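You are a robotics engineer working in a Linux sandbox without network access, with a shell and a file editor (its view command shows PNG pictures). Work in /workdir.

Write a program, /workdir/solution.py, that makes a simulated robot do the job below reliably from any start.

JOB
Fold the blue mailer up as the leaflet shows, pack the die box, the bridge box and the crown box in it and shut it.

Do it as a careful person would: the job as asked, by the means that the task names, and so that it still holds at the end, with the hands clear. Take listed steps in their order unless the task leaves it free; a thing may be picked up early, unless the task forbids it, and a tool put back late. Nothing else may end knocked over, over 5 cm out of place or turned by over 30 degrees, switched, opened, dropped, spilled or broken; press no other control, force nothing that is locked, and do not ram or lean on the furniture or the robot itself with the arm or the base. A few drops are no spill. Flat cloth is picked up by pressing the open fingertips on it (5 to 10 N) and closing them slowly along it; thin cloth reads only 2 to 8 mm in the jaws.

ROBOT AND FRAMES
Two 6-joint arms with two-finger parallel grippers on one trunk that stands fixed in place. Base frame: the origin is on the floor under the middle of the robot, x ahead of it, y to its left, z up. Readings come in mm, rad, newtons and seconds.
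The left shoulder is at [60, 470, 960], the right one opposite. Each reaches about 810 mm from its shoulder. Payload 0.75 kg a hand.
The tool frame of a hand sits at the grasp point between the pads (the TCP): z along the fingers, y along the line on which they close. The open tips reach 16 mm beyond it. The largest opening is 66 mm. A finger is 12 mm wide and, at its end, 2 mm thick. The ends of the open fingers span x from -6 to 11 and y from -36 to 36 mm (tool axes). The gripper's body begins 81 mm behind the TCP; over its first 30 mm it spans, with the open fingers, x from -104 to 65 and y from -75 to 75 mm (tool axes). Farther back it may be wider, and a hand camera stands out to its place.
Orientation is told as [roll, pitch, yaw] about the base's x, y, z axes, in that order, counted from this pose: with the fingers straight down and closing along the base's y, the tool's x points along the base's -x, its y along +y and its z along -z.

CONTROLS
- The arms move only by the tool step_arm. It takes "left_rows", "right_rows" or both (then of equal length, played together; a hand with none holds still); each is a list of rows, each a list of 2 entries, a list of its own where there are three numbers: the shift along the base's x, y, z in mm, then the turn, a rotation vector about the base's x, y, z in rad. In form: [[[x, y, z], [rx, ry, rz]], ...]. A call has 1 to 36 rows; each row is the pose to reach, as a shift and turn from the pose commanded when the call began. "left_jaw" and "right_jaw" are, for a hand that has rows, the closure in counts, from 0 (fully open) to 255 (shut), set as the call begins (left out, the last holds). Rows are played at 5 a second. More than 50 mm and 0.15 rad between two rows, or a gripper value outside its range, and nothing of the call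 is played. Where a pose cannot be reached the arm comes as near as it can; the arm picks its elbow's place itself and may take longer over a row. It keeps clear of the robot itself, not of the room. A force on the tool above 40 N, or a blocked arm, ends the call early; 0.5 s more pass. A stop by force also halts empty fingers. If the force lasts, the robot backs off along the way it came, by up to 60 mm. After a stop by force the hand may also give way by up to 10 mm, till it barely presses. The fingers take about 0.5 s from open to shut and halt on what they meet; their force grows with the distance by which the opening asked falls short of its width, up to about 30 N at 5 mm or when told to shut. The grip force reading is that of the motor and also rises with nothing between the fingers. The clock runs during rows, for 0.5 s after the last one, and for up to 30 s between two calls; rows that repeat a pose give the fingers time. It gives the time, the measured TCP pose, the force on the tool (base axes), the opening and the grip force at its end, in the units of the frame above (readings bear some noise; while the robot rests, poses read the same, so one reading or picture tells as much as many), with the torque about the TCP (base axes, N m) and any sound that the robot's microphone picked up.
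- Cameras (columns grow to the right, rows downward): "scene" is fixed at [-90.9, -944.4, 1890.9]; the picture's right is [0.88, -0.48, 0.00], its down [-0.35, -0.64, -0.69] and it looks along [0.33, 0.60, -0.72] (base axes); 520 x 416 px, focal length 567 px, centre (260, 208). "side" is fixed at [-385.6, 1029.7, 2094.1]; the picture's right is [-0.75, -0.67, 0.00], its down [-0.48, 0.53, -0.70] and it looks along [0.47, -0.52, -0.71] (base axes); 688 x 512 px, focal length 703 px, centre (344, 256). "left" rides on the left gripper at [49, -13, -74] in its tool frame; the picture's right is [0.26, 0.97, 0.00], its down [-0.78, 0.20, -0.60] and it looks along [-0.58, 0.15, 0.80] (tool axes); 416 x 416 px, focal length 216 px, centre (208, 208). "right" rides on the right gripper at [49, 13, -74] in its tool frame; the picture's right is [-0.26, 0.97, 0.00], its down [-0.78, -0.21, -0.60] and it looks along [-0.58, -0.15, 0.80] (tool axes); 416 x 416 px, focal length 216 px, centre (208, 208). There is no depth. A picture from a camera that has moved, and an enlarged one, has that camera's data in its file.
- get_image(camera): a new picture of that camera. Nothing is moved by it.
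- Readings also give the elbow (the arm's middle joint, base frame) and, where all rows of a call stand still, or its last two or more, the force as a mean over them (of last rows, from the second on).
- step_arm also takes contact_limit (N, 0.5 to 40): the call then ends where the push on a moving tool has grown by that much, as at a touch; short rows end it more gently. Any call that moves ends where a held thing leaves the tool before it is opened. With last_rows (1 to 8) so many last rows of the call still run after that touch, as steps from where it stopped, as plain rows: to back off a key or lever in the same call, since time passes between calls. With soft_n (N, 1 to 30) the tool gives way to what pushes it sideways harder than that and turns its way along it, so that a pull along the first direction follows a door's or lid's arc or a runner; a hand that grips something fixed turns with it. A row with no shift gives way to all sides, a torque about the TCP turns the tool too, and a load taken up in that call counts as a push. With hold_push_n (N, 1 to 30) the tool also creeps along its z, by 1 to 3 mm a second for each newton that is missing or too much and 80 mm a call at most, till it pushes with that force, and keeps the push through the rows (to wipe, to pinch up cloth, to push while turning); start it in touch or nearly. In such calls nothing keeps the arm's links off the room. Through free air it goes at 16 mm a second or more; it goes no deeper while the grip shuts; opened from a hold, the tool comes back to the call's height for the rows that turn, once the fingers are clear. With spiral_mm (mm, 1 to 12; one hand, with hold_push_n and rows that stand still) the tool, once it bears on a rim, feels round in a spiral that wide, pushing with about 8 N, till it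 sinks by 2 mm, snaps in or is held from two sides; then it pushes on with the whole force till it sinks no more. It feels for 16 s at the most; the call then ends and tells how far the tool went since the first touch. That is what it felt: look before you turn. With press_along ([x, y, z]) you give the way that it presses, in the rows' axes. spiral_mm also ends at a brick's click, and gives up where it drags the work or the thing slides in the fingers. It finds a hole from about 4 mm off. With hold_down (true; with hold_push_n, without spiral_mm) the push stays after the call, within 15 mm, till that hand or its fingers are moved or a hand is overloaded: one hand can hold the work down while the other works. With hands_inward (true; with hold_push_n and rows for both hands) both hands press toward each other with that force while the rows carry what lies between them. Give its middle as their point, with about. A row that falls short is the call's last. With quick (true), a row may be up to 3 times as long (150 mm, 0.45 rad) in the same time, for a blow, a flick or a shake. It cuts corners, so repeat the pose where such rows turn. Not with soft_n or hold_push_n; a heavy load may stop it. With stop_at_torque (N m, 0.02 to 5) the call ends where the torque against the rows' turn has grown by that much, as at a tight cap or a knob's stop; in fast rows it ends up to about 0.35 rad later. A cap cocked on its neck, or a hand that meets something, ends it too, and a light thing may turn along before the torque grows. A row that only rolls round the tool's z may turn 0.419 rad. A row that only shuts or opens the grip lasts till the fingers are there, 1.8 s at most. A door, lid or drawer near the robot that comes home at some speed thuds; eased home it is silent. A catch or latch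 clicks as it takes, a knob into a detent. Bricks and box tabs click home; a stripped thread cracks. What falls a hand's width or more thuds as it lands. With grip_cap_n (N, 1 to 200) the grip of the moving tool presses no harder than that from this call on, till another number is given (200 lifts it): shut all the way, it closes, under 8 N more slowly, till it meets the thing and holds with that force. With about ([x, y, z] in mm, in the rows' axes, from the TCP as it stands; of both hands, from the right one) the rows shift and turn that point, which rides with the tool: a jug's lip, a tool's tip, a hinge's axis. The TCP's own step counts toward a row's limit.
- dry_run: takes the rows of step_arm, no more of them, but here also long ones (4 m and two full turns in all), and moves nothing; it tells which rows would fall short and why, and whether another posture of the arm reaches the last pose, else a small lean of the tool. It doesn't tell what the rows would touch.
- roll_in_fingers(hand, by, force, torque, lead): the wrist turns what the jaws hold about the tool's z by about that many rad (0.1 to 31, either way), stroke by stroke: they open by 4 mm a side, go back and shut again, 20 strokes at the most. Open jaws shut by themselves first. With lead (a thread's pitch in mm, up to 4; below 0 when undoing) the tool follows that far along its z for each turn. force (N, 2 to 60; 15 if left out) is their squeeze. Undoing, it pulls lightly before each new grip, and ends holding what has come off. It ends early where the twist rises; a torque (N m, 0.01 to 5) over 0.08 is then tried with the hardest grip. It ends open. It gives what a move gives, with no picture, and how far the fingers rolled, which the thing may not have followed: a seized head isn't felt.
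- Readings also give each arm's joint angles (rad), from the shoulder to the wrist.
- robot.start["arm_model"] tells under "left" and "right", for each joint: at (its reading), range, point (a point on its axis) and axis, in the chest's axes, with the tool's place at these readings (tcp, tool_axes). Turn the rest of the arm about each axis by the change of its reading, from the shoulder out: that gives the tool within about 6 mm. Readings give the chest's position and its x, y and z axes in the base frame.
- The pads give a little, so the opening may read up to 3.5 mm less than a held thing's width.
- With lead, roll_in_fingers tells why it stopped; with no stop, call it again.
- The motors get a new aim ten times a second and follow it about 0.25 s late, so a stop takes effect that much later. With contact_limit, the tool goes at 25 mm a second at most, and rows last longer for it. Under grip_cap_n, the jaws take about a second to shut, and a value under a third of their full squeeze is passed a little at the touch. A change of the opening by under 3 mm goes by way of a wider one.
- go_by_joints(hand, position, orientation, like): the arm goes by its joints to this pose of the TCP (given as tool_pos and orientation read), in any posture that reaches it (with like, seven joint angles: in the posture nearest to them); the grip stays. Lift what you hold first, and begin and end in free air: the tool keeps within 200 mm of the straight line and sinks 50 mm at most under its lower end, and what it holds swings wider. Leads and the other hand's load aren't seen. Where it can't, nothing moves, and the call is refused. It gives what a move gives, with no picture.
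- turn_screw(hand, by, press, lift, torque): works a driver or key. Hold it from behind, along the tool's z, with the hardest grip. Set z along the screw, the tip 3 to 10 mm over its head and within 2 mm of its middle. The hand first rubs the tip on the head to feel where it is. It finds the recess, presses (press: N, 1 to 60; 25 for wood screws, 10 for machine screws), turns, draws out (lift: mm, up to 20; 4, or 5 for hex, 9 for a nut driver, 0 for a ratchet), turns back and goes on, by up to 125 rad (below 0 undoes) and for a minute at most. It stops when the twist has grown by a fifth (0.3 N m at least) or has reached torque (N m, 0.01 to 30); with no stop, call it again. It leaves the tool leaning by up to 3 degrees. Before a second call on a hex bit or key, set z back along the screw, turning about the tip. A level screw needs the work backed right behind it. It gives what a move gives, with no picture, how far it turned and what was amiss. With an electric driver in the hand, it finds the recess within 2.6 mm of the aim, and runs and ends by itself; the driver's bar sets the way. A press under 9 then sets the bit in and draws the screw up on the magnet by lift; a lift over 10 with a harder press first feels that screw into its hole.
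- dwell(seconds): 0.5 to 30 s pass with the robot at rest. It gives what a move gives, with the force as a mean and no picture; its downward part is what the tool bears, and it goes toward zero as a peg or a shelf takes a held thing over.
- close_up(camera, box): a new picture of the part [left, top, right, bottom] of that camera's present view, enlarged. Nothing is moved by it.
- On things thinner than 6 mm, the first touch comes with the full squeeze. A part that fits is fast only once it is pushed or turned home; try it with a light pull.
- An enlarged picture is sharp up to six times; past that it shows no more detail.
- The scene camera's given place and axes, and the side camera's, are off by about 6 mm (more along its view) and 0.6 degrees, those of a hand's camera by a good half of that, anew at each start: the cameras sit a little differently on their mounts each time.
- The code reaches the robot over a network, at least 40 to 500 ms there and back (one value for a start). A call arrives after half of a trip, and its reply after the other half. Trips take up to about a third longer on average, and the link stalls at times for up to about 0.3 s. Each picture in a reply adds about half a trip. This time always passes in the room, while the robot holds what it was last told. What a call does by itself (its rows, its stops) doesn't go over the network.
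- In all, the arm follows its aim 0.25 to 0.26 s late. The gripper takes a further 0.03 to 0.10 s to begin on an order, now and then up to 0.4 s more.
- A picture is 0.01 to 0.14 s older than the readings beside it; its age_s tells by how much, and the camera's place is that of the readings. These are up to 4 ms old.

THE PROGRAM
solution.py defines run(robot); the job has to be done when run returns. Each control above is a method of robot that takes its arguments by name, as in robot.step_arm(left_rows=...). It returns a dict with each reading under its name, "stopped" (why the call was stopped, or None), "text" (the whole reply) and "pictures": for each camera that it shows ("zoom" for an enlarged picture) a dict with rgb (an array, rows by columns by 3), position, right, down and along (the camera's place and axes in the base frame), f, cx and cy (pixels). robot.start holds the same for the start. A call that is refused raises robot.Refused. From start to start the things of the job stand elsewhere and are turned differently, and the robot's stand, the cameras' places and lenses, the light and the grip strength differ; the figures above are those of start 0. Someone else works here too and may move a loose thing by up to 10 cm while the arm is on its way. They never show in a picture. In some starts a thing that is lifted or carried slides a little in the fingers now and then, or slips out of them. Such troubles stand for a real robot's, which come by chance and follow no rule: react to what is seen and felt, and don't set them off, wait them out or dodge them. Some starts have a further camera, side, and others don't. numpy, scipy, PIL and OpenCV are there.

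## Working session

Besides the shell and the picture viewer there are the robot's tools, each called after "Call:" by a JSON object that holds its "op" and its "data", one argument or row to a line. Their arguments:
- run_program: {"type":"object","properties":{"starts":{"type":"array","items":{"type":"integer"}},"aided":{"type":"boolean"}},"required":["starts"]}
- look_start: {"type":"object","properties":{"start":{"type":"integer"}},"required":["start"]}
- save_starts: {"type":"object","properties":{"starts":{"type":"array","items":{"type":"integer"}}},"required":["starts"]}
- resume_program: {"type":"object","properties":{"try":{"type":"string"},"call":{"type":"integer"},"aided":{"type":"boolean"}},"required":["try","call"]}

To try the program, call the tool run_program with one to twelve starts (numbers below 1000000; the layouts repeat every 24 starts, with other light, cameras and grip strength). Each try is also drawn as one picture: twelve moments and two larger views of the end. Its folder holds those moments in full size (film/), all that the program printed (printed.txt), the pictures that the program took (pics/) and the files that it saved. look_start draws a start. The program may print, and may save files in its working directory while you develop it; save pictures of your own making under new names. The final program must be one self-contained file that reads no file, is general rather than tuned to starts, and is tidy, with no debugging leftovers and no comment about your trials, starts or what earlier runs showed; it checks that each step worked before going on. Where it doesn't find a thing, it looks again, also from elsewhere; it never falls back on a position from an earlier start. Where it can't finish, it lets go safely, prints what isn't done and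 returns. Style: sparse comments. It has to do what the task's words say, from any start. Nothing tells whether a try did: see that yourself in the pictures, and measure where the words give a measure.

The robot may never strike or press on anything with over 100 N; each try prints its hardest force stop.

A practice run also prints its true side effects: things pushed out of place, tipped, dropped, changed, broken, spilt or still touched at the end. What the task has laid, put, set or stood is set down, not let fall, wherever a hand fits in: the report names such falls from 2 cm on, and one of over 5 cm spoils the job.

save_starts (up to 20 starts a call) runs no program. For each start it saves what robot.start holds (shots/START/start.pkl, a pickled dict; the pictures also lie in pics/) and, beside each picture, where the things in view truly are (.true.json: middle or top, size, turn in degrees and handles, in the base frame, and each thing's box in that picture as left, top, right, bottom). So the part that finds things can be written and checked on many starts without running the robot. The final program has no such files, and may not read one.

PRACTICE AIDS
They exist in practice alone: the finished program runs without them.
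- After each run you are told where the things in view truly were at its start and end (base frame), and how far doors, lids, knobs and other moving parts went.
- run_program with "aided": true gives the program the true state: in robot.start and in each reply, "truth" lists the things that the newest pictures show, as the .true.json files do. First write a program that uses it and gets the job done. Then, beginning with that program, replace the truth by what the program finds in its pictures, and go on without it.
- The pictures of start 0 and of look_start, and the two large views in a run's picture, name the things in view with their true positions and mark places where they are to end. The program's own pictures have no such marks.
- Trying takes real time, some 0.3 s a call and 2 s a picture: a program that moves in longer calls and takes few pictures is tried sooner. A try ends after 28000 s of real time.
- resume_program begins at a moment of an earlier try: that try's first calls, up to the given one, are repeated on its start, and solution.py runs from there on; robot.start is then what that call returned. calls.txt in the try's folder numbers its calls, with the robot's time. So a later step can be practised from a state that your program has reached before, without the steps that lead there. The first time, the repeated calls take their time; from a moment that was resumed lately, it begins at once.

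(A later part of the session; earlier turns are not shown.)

```bash
cd /workdir && wc -l src/*.py | tail -70 && ls runs | tail -12
```

```text
   251 src/arm.py
    79 src/calib.py
    20 src/e1.py
    33 src/e10.py
    16 src/e11.py
    26 src/e12.py
    12 src/e13.py
     8 src/e14.py
    10 src/e15.py
    15 src/e16.py
    18 src/e17.py
    13 src/e18.py
    29 src/e19.py
    27 src/e2.py
     6 src/e20.py
    35 src/e21.py
    29 src/e22.py
    35 src/e23.py
    23 src/e24.py
    27 src/e25.py
    42 src/e26.py
    27 src/e27.py
    23 src/e28.py
    14 src/e29.py
    17 src/e3.py
    15 src/e30.py
    25 src/e31.py
    17 src/e32.py
    14 src/e33.py
    26 src/e34.py
    17 src/e35.py
    15 src/e36.py
    21 src/e37.py
    12 src/e38.py
    15 src/e39.py
    32 src/e4.py
    11 src/e40.py
    19 src/e41.py
    13 src/e42.py
    15 src/e43.py
    15 src/e44.py
     7 src/e45.py
    14 src/e46.py
    28 src/e5.py
    21 src/e6.py
    11 src/e7.py
    29 src/e8.py
     9 src/e9.py
   119 src/eyes.py
    42 src/head.py
   701 src/job.py
   161 src/model.py
   267 src/vision.py
   143 src/x_dev.py
    75 src/x_lib.py
  2744 total
101_start22
102_start22
103_start22
104_start22
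105_start0
105_start14
105_start15
105_start19
105_start21
105_start3
105_start6
105_start9
```

```bash
cd /workdir && cat src/head.py src/model.py src/vision.py
```

```text
import copy
import functools
import itertools

import cv2
import numpy as np
from scipy.optimize import least_squares
from scipy.spatial.distance import cdist
from scipy.spatial.transform import Rotation

UP = np.array([0, 0, 1.0])


class Trouble(Exception):
    """A step that could not be done."""


class NoWay(Trouble):
    """A step for which no clear poses were found."""


def turn(vector):
    return Rotation.from_rotvec(vector).as_matrix()


def rotvec(R):
    return Rotation.from_matrix(R).as_rotvec()


def unit(v):
    v = np.asarray(v, float)
    return v / np.linalg.norm(v)


def cos(degrees):
    return np.cos(np.radians(degrees))


def sin(degrees):
    return np.sin(np.radians(degrees))


# ---------------------------------------------------------------- the mailer
# Mailer axes: u toward the lid, v to the left, w up from the card's middle plane.
TABLE = 740.0
CARD = 3.0
HALF_U, HALF_V, WALL = 56.5, 88.25, 65.0


def _mirror(half):
    return half + [(u, -v) for u, v in reversed(half)]


def _arc(u, v, r, a0, a1, n):
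    return [(u + r * np.cos(a), v + r * np.sin(a)) for a in np.radians(np.linspace(a0, a1, n))]


def _panels():
    """name: (parent, a point on the crease, direction away from it, outline)"""
    ear = [(59.9, 85), (59.9, 133.7), (63.5, 137.3), (103.3, 137.3), (117.2, 113.1), (119.7, 85)]
    wing = [(125.0, 76.7), (126.5, 86.6), (129.9, 96.5), (135.8, 105.8), (144.8, 114.5), (156.4, 124),
            (169.7, 133.4), (204.5, 133.4), (225.0, 76.7)]
    out = {
        'base': (None, (0, 0), (1, 0), _mirror([(-HALF_U, HALF_V), (HALF_U, HALF_V)])),
        'front': ('base', (-HALF_U, 0), (-1, 0), _mirror([(-121.5, 86), (-HALF_U, 86)])),
        'back': ('base', (HALF_U, 0), (1, 0), _mirror([(HALF_U, 86), (121.5, 86)])),
        'lid': ('back', (121.5, 0), (1, 0), _mirror([(121.5, 78), (231.3, 78)])),
        'tuck': ('lid', (231.3, 0), (1, 0), _mirror([(231.3, 72.7)] + _arc(268.5, 50.7, 22, 90, 0, 5))),
    }
    for s in (1, -1):
        def side(points, su=1):
            return [(su * u, s * v) for u, v in points]
        out['front_ear', s] = ('front', (0, 85 * s), (0, s), side(ear, -1))
        out['back_ear', s] = ('back', (0, 85 * s), (0, s), side(ear))
        out['wing', s] = ('lid', (0, 76.7 * s), (0, s), side(wing))
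        out['outer', s] = ('base', (0, HALF_V * s), (0, s),
                           side([(-58, HALF_V), (-58, 153.25), (58, 153.25), (58, HALF_V)]))
        out['top', s] = (('outer', s), (0, 153.25 * s), (0, s),
                         side([(-53.8, 153.25), (-53.8, 160.25), (53.8, 160.25), (53.8, 153.25)]))
        out['inner', s] = (('top', s), (0, 160.25 * s), (0, s),
                           side([(-53.8, 160.25), (-50.8, 223.2), (50.8, 223.2), (53.8, 160.25)]))
    return out


PANELS = _panels()
NAMES = list(PANELS)
INDEX = {n: i for i, n in enumerate(NAMES)}
PARENT = [INDEX.get(PANELS[n][0], -1) for n in NAMES]
PIVOT = np.array([[*PANELS[n][1], 0] for n in NAMES], float)
AXIS = np.cross([[*PANELS[n][2], 0] for n in NAMES], [0, 0, 1.0])
OUTLINE = [np.array(PANELS[n][3], float) for n in NAMES]
MOVES = np.eye(len(NAMES), dtype=bool)
for _i in range(1, len(NAMES)):
    MOVES[_i] |= MOVES[PARENT[_i]]


def _inside(i, uv, margin=0.0):
    """Which of these points of the flat blank lie in panel i, grown by margin."""
    a = OUTLINE[i]
    e = np.roll(a, -1, 0) - a
    n = np.column_stack([e[:, 1], -e[:, 0]]) / np.linalg.norm(e, axis=1)[:, None]
    n *= np.sign(((a - a.mean(0)) * n).sum(1))[:, None]
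    return (uv @ n.T - (a * n).sum(1) < margin).all(-1)


def _edge_samples(step=4.0):
    """Rows of panel, u, v, outward normal, and the crease that the edge lies on (0 for a cut edge)."""
    rows = []

    def add(i, a, b, centre, sign=1):
        a, b = np.asarray(a, float), np.asarray(b, float)
        length = np.linalg.norm(b - a)
        n = np.array([b[1] - a[1], a[0] - b[0]]) / length
        n *= sign * np.sign(n @ (a - centre))
        count = max(1, int(length / step))
        for t in (np.arange(count) + 0.5) / count:
            p = a + t * (b - a)
            crease = 0
            for j in range(len(NAMES)):
                if sign > 0 and (PARENT[j] == i or PARENT[i] == j) and _inside(j, (p + 0.7 * n)[None])[0]:
                    crease = max(i, j)
            notch = NAMES[i] == 'front' and p[0] < -121 and abs(p[1]) < 12
            tab = abs(p[1]) > 223 and 17 < abs(p[0]) < 42
            if not notch and not tab:
                rows.append([i, *p, *n, crease])

    for i, poly in enumerate(OUTLINE):
        for a, b in zip(poly, np.roll(poly, -1, 0)):
            add(i, a, b, poly.mean(0))
    for su in (1, -1):
        for sv in (1, -1):
            slot = np.array([(18, 79), (41.6, 79), (41.6, 83.3), (18, 83.3)]) * [su, sv]
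            for a, b in zip(slot, np.roll(slot, -1, 0)):
                add(0, a, b, slot.mean(0), -1)
    notch = _arc(-121.5, 0, 10.5, -75, 75, 6)
    for a, b in zip(notch, notch[1:]):
        add(INDEX['front'], a, b, np.array([-121.5, 0]), -1)
    return np.array(rows)


EDGES = _edge_samples()
_grid = np.mgrid[-120:292:9, -220:224:9].reshape(2, -1).T
SURFACE = [np.vstack([_grid[_inside(i, _grid)], EDGES[EDGES[:, 0] == i, 1:3]]) for i in range(len(NAMES))]


class Mailer:
    """The mailer's pose and the angles of its creases."""

    def __init__(self, x, y, yaw):
        self.p = np.array([x, y, TABLE + CARD / 2])
        self.R = turn([0, 0, yaw])
        self.angle = np.zeros(len(NAMES))

    def copy(self):
        return copy.deepcopy(self)

    def __getitem__(self, name):
        return np.degrees(self.angle[INDEX[name]])

    def __setitem__(self, name, degrees):
        self.angle[INDEX[name]] = np.radians(degrees)

    @property
    def yaw(self):
        return np.arctan2(self.R[1, 0], self.R[0, 0])

    def at(self, u, v, w):
        return self.p + self.R @ [u, v, w]

    def local(self, point):
        return (point - self.p) @ self.R

    def frames(self):
        Rs, ps = [self.R], [self.p]
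        folds = Rotation.from_rotvec(AXIS * self.angle[:, None]).as_matrix()
        for i in range(1, len(NAMES)):
            R = Rs[PARENT[i]] @ folds[i]
            ps.append(ps[PARENT[i]] + (Rs[PARENT[i]] - R) @ PIVOT[i])
            Rs.append(R)
        return np.array(Rs), np.array(ps)

    def on(self, name, u, v, w=0.0):
        """Where a point of the flat blank now is."""
        Rs, ps = self.frames()
        return ps[INDEX[name]] + Rs[INDEX[name]] @ [u, v, w]

    def folded(self, angles):
        other = self.copy()
        for name, degrees in angles.items():
            other[name] = degrees
        return other

    def tipped(self, name, degrees):
        """Folded at this panel's crease, with the panel staying where it is."""
        other = self.folded({name: degrees})
        (R0, p0), (R1, p1) = ([part[INDEX[name]] for part in m.frames()] for m in (self, other))
        other.R, other.p = R0 @ R1.T @ self.R, p0 + R0 @ R1.T @ (self.p - p1)
        return other

    def cloud(self, without=()):
        """Points all over the card."""
        return np.vstack([p + uv[:0 if name in without else None] @ R[:, :2].T
                          for name, uv, R, p in zip(NAMES, SURFACE, *self.frames())])


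# ---------------------------------------------------------------- seeing the mailer
class View:
    """A picture, its camera's pose, and how unsure that pose is (6 x 6: shift, turn)."""

    def __init__(self, picture):
        self.rgb = np.asarray(picture['rgb'])
        self.f, self.cx, self.cy = picture['f'], picture['cx'], picture['cy']
        self.p = np.array(picture['position'], float)
        axes = np.column_stack([picture['right'], picture['down'], picture['along']])
        self.R = Rotation.from_matrix(axes).as_matrix()
        self.cov = np.diag([6.0] * 3 + [0.01] * 3) ** 2
        self.height, self.width = self.rgb.shape[:2]
        r, g, b = cv2.GaussianBlur(self.rgb.astype(np.float32), (0, 0), 0.7).transpose(2, 0, 1)
        plain = (b < 1.1 * r) & (b > 0.6 * r) & (g > 45)
        ratio = np.median(b[plain] / r[plain]) if plain.sum() > 500 else 0.85
        self.blue = b - ratio * r
        self.tint = self.blue / (b + 8) * np.clip((b - 1.02 * g) / (0.12 * b + 1), 0, 1)
        self.dim = g < 0.75 * np.percentile(g, 85)
        self.cover([])

    def cover(self, balls):
        """Marks what the arms may hide; they are given as groups of balls: centres and radius."""
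        mask = np.zeros(self.tint.shape, np.uint8)
        for centres, radius in balls:
            px, c = self.project(centres)
            for centre, depth in zip(px[c[:, 2] > 15], c[c[:, 2] > 15, 2]):
                cv2.circle(mask, centre.astype(int).tolist(), int(radius * self.f / depth), 1, -1)
        self.dark = (mask & (self.tint < 0.2) & self.dim).astype(np.float32)
        self.votes = np.where(self.tint > 0.25, 1, self.dark - 1)[::2, ::2]

    def project(self, X):
        c = (X - self.p) @ self.R
        depth = np.maximum(c[..., 2], 1e-3)
        return np.stack([self.cx + self.f * c[..., 0] / depth, self.cy + self.f * c[..., 1] / depth], -1), c

    def ray(self, x, y):
        x, y = np.asarray(x, float), np.asarray(y, float)
        return np.stack([(x - self.cx) / self.f, (y - self.cy) / self.f, np.ones_like(x)], -1) @ self.R.T

    def on_plane(self, x, y, z):
        d = self.ray(x, y)
        return self.p + d * ((z - self.p[2]) / d[..., 2])[..., None]

    def within(self, px, border=2):
        return ((px[..., 0] > border) & (px[..., 0] < self.width - border)
                & (px[..., 1] > border) & (px[..., 1] < self.height - border))

    def sample(self, image, px):
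        px = (px - 0.5).astype(np.float32)
        shape = px.shape[:-1]
        px = px.reshape(shape[0], -1, 2)
        out = cv2.remap(image, px, None, cv2.INTER_LINEAR, borderMode=cv2.BORDER_REPLICATE)
        return out.reshape(shape + image.shape[2:])


def cast(frames, eye, X, own):
    """For sight lines to the points X: is another panel in front of them, is one behind."""
    Rs, ps = frames
    front = np.zeros(len(X), bool)
    behind = np.zeros(len(X), bool)
    length = np.linalg.norm(X - eye, axis=1)
    for i in range(len(NAMES)):
        e = (eye - ps[i]) @ Rs[i]
        d = (X - eye) @ Rs[i]
        t = (np.sign(e[2]) * CARD / 2 - e[2]) / np.where(np.abs(d[:, 2]) < 1e-6, 1e-6, d[:, 2])
        uv = e[:2] + d[:, :2] * t[:, None]
        gap = (t - 1) * length
        other = (own != i) & (t > 0)
        front |= other & (gap < -1.0) & _inside(i, uv, 1.0)
        behind |= other & (gap > 1.0) & _inside(i, uv, 1.5)
    return front, behind


def edges_in_view(mailer, view, frames=None):
    """The edge samples that this view should show: panel, place, pixel, outward normal, card behind."""
    Rs, ps = frames = frames or mailer.frames()
    panel, crease = EDGES[:, 0].astype(int), EDGES[:, 5].astype(int)
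    R = Rs[panel]
    X = ps[panel] + np.einsum('nij,nj->ni', R[:, :, :2], EDGES[:, 1:3])
    sight = view.p - X
    facing = (sight * R[:, :, 2]).sum(1) / np.linalg.norm(sight, axis=1)
    X = X + np.sign(facing)[:, None] * R[:, :, 2] * CARD / 2
    out = np.einsum('nij,nj->ni', R[:, :, :2], EDGES[:, 3:5])
    px, c = view.project(X)
    folded = (crease == 0) | ((np.abs(mailer.angle[crease]) > 0.8) & (facing < 0))
    keep = np.flatnonzero(folded & (np.abs(facing) > 0.12) & (c[:, 2] > 30) & view.within(px))
    front, behind = cast(frames, view.p, X[keep], panel[keep])
    keep, behind = keep[~front], behind[~front]
    X, px, out = X[keep], px[keep], out[keep]
    along = view.project(X + 0.5 * np.cross(R[keep, :, 2], out))[0] - px
    normal = along[:, ::-1] * [1, -1] / (np.linalg.norm(along, axis=1)[:, None] + 1e-9)
    normal *= np.sign(((view.project(X + 0.5 * out)[0] - px) * normal).sum(1))[:, None]
    return panel[keep], X, px, normal, behind | (crease[keep] > 0)


def find_edges(view, px, normal, either, reach):
    """Along each normal, the offset in pixels of the likeliest edge of blue card, and its strength."""
    steps = np.arange(-reach - 3, reach + 4.0)
    line = px[:, None] + normal[:, None] * steps[:, None]
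    blue, tint = view.sample(view.blue, line), view.sample(view.tint, line)
    drop = (blue[:, 2:-4] - blue[:, 4:-2]) / (np.maximum(blue[:, 1:-5], blue[:, 5:-1]) + 10)
    drop = np.where(either[:, None], np.maximum(drop, -0.7 * drop), drop)
    dark = view.sample(view.dark, line)
    good = (np.maximum(tint[:, :-6], tint[:, 1:-5]) > 0.25) & view.within(line[:, 3:-3], 1)
    good &= np.minimum(dark[:, 6:], view.sample(view.dark, line + 5 * normal[:, None])[:, 6:]) < 0.5
    peak = np.zeros_like(good)
    peak[:, 1:-1] = (drop[:, 1:-1] >= drop[:, :-2]) & (drop[:, 1:-1] > drop[:, 2:])
    score = np.minimum(drop, 0.35) * good * peak * np.exp(-0.7 * (steps[3:-3] / reach) ** 2)
    k = np.clip(score.argmax(1), 1, score.shape[1] - 2)
    n = np.arange(len(k))
    a, b, c = drop[n, k - 1], drop[n, k], drop[n, k + 1]
    offset = steps[3:-3][k] + np.clip(0.5 * (a - c) / np.minimum(a - 2 * b + c, -1e-6), -0.5, 0.5)
    return offset, np.where(score[n, k] > 0.02, np.clip((b - 0.06) / 0.16, 0, 1), 0)


def fit(mailer, views, sigma, reaches=(12, 8, 5, 3, 2, 1.5, 1.5), trust=np.ones(len(NAMES))):
    """Moves the mailer and the views' cameras till the model's edges lie on the pictures' edges.

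    sigma: how unsure shift (3), turn (3) and the creases are beforehand. reaches: search widths in mm.
    Returns how unsure they are afterwards; each view gets its cov and the share of edges found."""
    count = 5 + len(NAMES)
    size = count + 6 * len(views)
    prior = np.zeros((size, size))
    prior[:count, :count] = np.diag(1 / np.maximum(sigma, 1e-5) ** 2)
    for k, view in enumerate(views):
        at = slice(count + 6 * k, count + 6 * k + 6)
        prior[at, at] = np.linalg.inv(view.cov)
    moved = np.zeros(size)
    for reach in reaches:
        Rs, ps = frames = mailer.frames()
        axes = np.einsum('nij,nj->ni', Rs, AXIS)[1:]
        pivots = (ps + np.einsum('nij,nj->ni', Rs, PIVOT))[1:]
        rows, offsets, weights, scales, owners = [], [], [], [], []
        for k, view in enumerate(views):
            panel, X, px, normal, either = edges_in_view(mailer, view, frames)
            view.found, view.expected = np.zeros((2, len(NAMES)))
            if len(X) < 5:
                continue
            view.expected = np.bincount(panel, view.sample(view.dark, (px + 3 * normal)[:, None])[:, 0] < 0.5, len(NAMES))
            c = view.project(X)[1]
            mm = c[:, 2] / view.f
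            offset, strength = find_edges(view, px, normal, either, int(np.clip(reach / np.median(mm), 2.5, 40)))
            pull = np.column_stack([normal, -(normal * c[:, :2]).sum(1) / c[:, 2]]) @ view.R.T
            J = np.zeros((len(X), size))
            J[:, :3], J[:, 3:6] = pull, np.cross(X - mailer.p, pull)
            J[:, 6:count] = np.einsum('nji,ni->nj', np.cross(axes, X[:, None] - pivots), pull) * MOVES[panel, 1:]
            J[:, count + 6 * k:count + 6 * k + 6] = -np.hstack([pull, np.cross(X - view.p, pull)])
            rows.append(J)
            offsets.append(offset * mm)
            weights.append(trust[panel] * strength / (1.2 ** 2 + mm ** 2))
            scales.append(np.maximum(0.4 * reach, 0.8 * mm))
            owners.append((view, panel, strength))
        if not rows:
            return np.asarray(sigma)
        J, offset, weight, scale = map(np.concatenate, (rows, offsets, weights, scales))
        step = np.zeros(size)
        for _ in range(4):
            robust = 1 / (1 + ((offset - J @ step) / scale) ** 2) ** 2
            Jw = J * (weight * robust)[:, None]
            H = Jw.T @ J + prior
            step = np.linalg.solve(H, Jw.T @ offset - prior @ moved)
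        moved += step
        mailer.p, mailer.R = mailer.p + step[:3], turn(step[3:6]) @ mailer.R
        mailer.angle[1:] += step[6:count]
        for k, view in enumerate(views):
            s = step[count + 6 * k:count + 6 * k + 6]
            view.p, view.R = view.p + s[:3], turn(s[3:]) @ view.R
        for view, panel, strength in owners:
            view.found = np.bincount(panel, (strength > 0.3) * (robust[:len(panel)] > 0.2), len(NAMES))
            robust = robust[len(panel):]
    cov = np.linalg.inv(H)
    for k, view in enumerate(views):
        view.cov_after = cov[count + 6 * k:count + 6 * k + 6, count + 6 * k:count + 6 * k + 6]
    return np.sqrt(np.diag(cov)[:count])


def agreement(mailer, views):
    """How well the model explains the pictures: edges where it has them, and blue all over its silhouette."""
    Rs, ps = frames = mailer.frames()
    total = 0
    for view in views:
        _, X, px, normal, either = edges_in_view(mailer, view, frames)
        if len(X) < 5:
            continue
        mm = np.linalg.norm(mailer.p - view.p) / view.f
        offset, strength = find_edges(view, px, normal, either, int(max(3, 3 / mm)))
        total += (strength * np.exp(-0.5 * (offset * mm) ** 2 / (1.5 ** 2 + mm ** 2))).sum()
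        total -= 0.25 * (view.sample(view.dark, px[:, None]) < 0.5).sum()
        shape = np.zeros(view.votes.shape, np.uint8)
        for R, p, outline in zip(Rs, ps, OUTLINE):
            corners, c = view.project(p + outline @ R[:, :2].T)
            if c[:, 2].min() > 10:
                cv2.fillPoly(shape, [np.round(4 * corners - 4).astype(np.int32)], 1, shift=3)
        total += (view.votes * shape).sum() * (2 * mm) ** 2 / 80
    return total


def estimate(mailer, views, sigma):
    """Like fit, but creases that are very unsure are first tried over their whole range."""
    loose = np.r_[False, sigma[6:] > 0.07]
    fit(mailer, [copy.copy(view) for view in views], np.where(np.r_[[False] * 5, loose], 0, sigma),
        trust=1.0 - MOVES[:, loose].any(1))
    expected = mailer.angle.copy()
    for i in np.tile(np.flatnonzero(loose), 1 + (loose.sum() > 1)):
        offsets = np.arange(-3 * sigma[5 + i], 3 * sigma[5 + i], 0.05)
        offsets = offsets[(expected[i] + offsets > -0.15) | (expected[i] < -0.15)]
        scores = []
        for offset in offsets:
            mailer.angle[i] = expected[i] + offset
            scores.append(agreement(mailer, views) - 1.5 * (offset / sigma[5 + i]) ** 2)
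        mailer.angle[i] = expected[i] + offsets[np.argmax(scores)]
    fit(mailer, views, np.minimum(sigma, np.r_[3, 3, 3, np.full(len(NAMES) + 2, 0.04)]), reaches=(4, 3, 2, 1.5))
    # Pictures tell angles only to some degrees, so small departures from what was expected count for little.
    change = mailer.angle - expected
    mailer.angle = expected + change * np.clip(np.abs(change) / 0.2, 0.2, 1)


def unsure(shift=0.0, yaw=0.0, lift=0.0, tilt=0.0, creases=0.0, **named):
    """The sigma for fit, from mm and degrees."""
    sigma = np.r_[shift, shift, lift, np.radians([tilt, tilt, yaw]), np.full(len(NAMES) - 1, np.radians(creases))]
    for i, name in enumerate(NAMES):
        kind = name if isinstance(name, str) else name[0]
        if kind in named:
            sigma[5 + i] = np.radians(named[kind])
    return sigma


def locate(mailer, views, yaws, scale=4.0):
    """Searches the whole table for the mailer's silhouette; gives the best match and how well it matches."""
    xs, ys = np.arange(-100, 1000, scale), np.arange(-600, 900, scale)
    grid = np.stack(np.broadcast_arrays(xs[:, None], ys, TABLE + CARD), -1)
    maps = []
    for view in views:
        px, c = view.project(grid)
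        seen = view.within(px) & (c[..., 2] > 30)
        px = np.clip(px, -5, 2000)
        blue, hidden = view.sample(view.tint, px) > 0.25, view.sample(view.dark, px) > 0.5
        maps.append((seen * np.where(blue, 1, np.where(hidden, -0.1, -1))).astype(np.float32))
    half, best = int(330 / scale), (-1, mailer)
    for yaw in yaws:
        trial = mailer.copy()
        trial.R = turn([0, 0, yaw])
        Rs, ps = trial.frames()
        score, area = 0, 0
        for view, seen in zip(views, maps):
            shape = np.zeros((2 * half + 1, 2 * half + 1), np.uint8)
            for R, p, outline in zip(Rs, ps, OUTLINE):
                d = p + outline @ R[:, :2].T - view.p
                flat = view.p + d * ((TABLE + CARD - view.p[2]) / np.minimum(d[:, 2:], -20)) - trial.p
                cv2.fillConvexPoly(shape, np.round(flat[:, 1::-1] / scale + half).astype(np.int32), 1)
            rim = cv2.dilate(shape, np.ones((9, 9), np.uint8)) - shape
            score = score + cv2.filter2D(seen, -1, shape.astype(np.float32), borderType=cv2.BORDER_CONSTANT)
            score = score - cv2.filter2D(np.maximum(seen, 0), -1, rim.astype(np.float32), borderType=cv2.BORDER_CONSTANT)
            area += int(shape.sum())
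        i, j = np.unravel_index(score.argmax(), score.shape)
        if score[i, j] / area > best[0]:
            trial.p = np.array([xs[i], ys[j], TABLE + CARD / 2])
            best = score[i, j] / area, trial
    return best[1], best[0]




def share_found(views):
    return sum(view.found.sum() for view in views) / (sum(view.expected.sum() for view in views) + 30)
```

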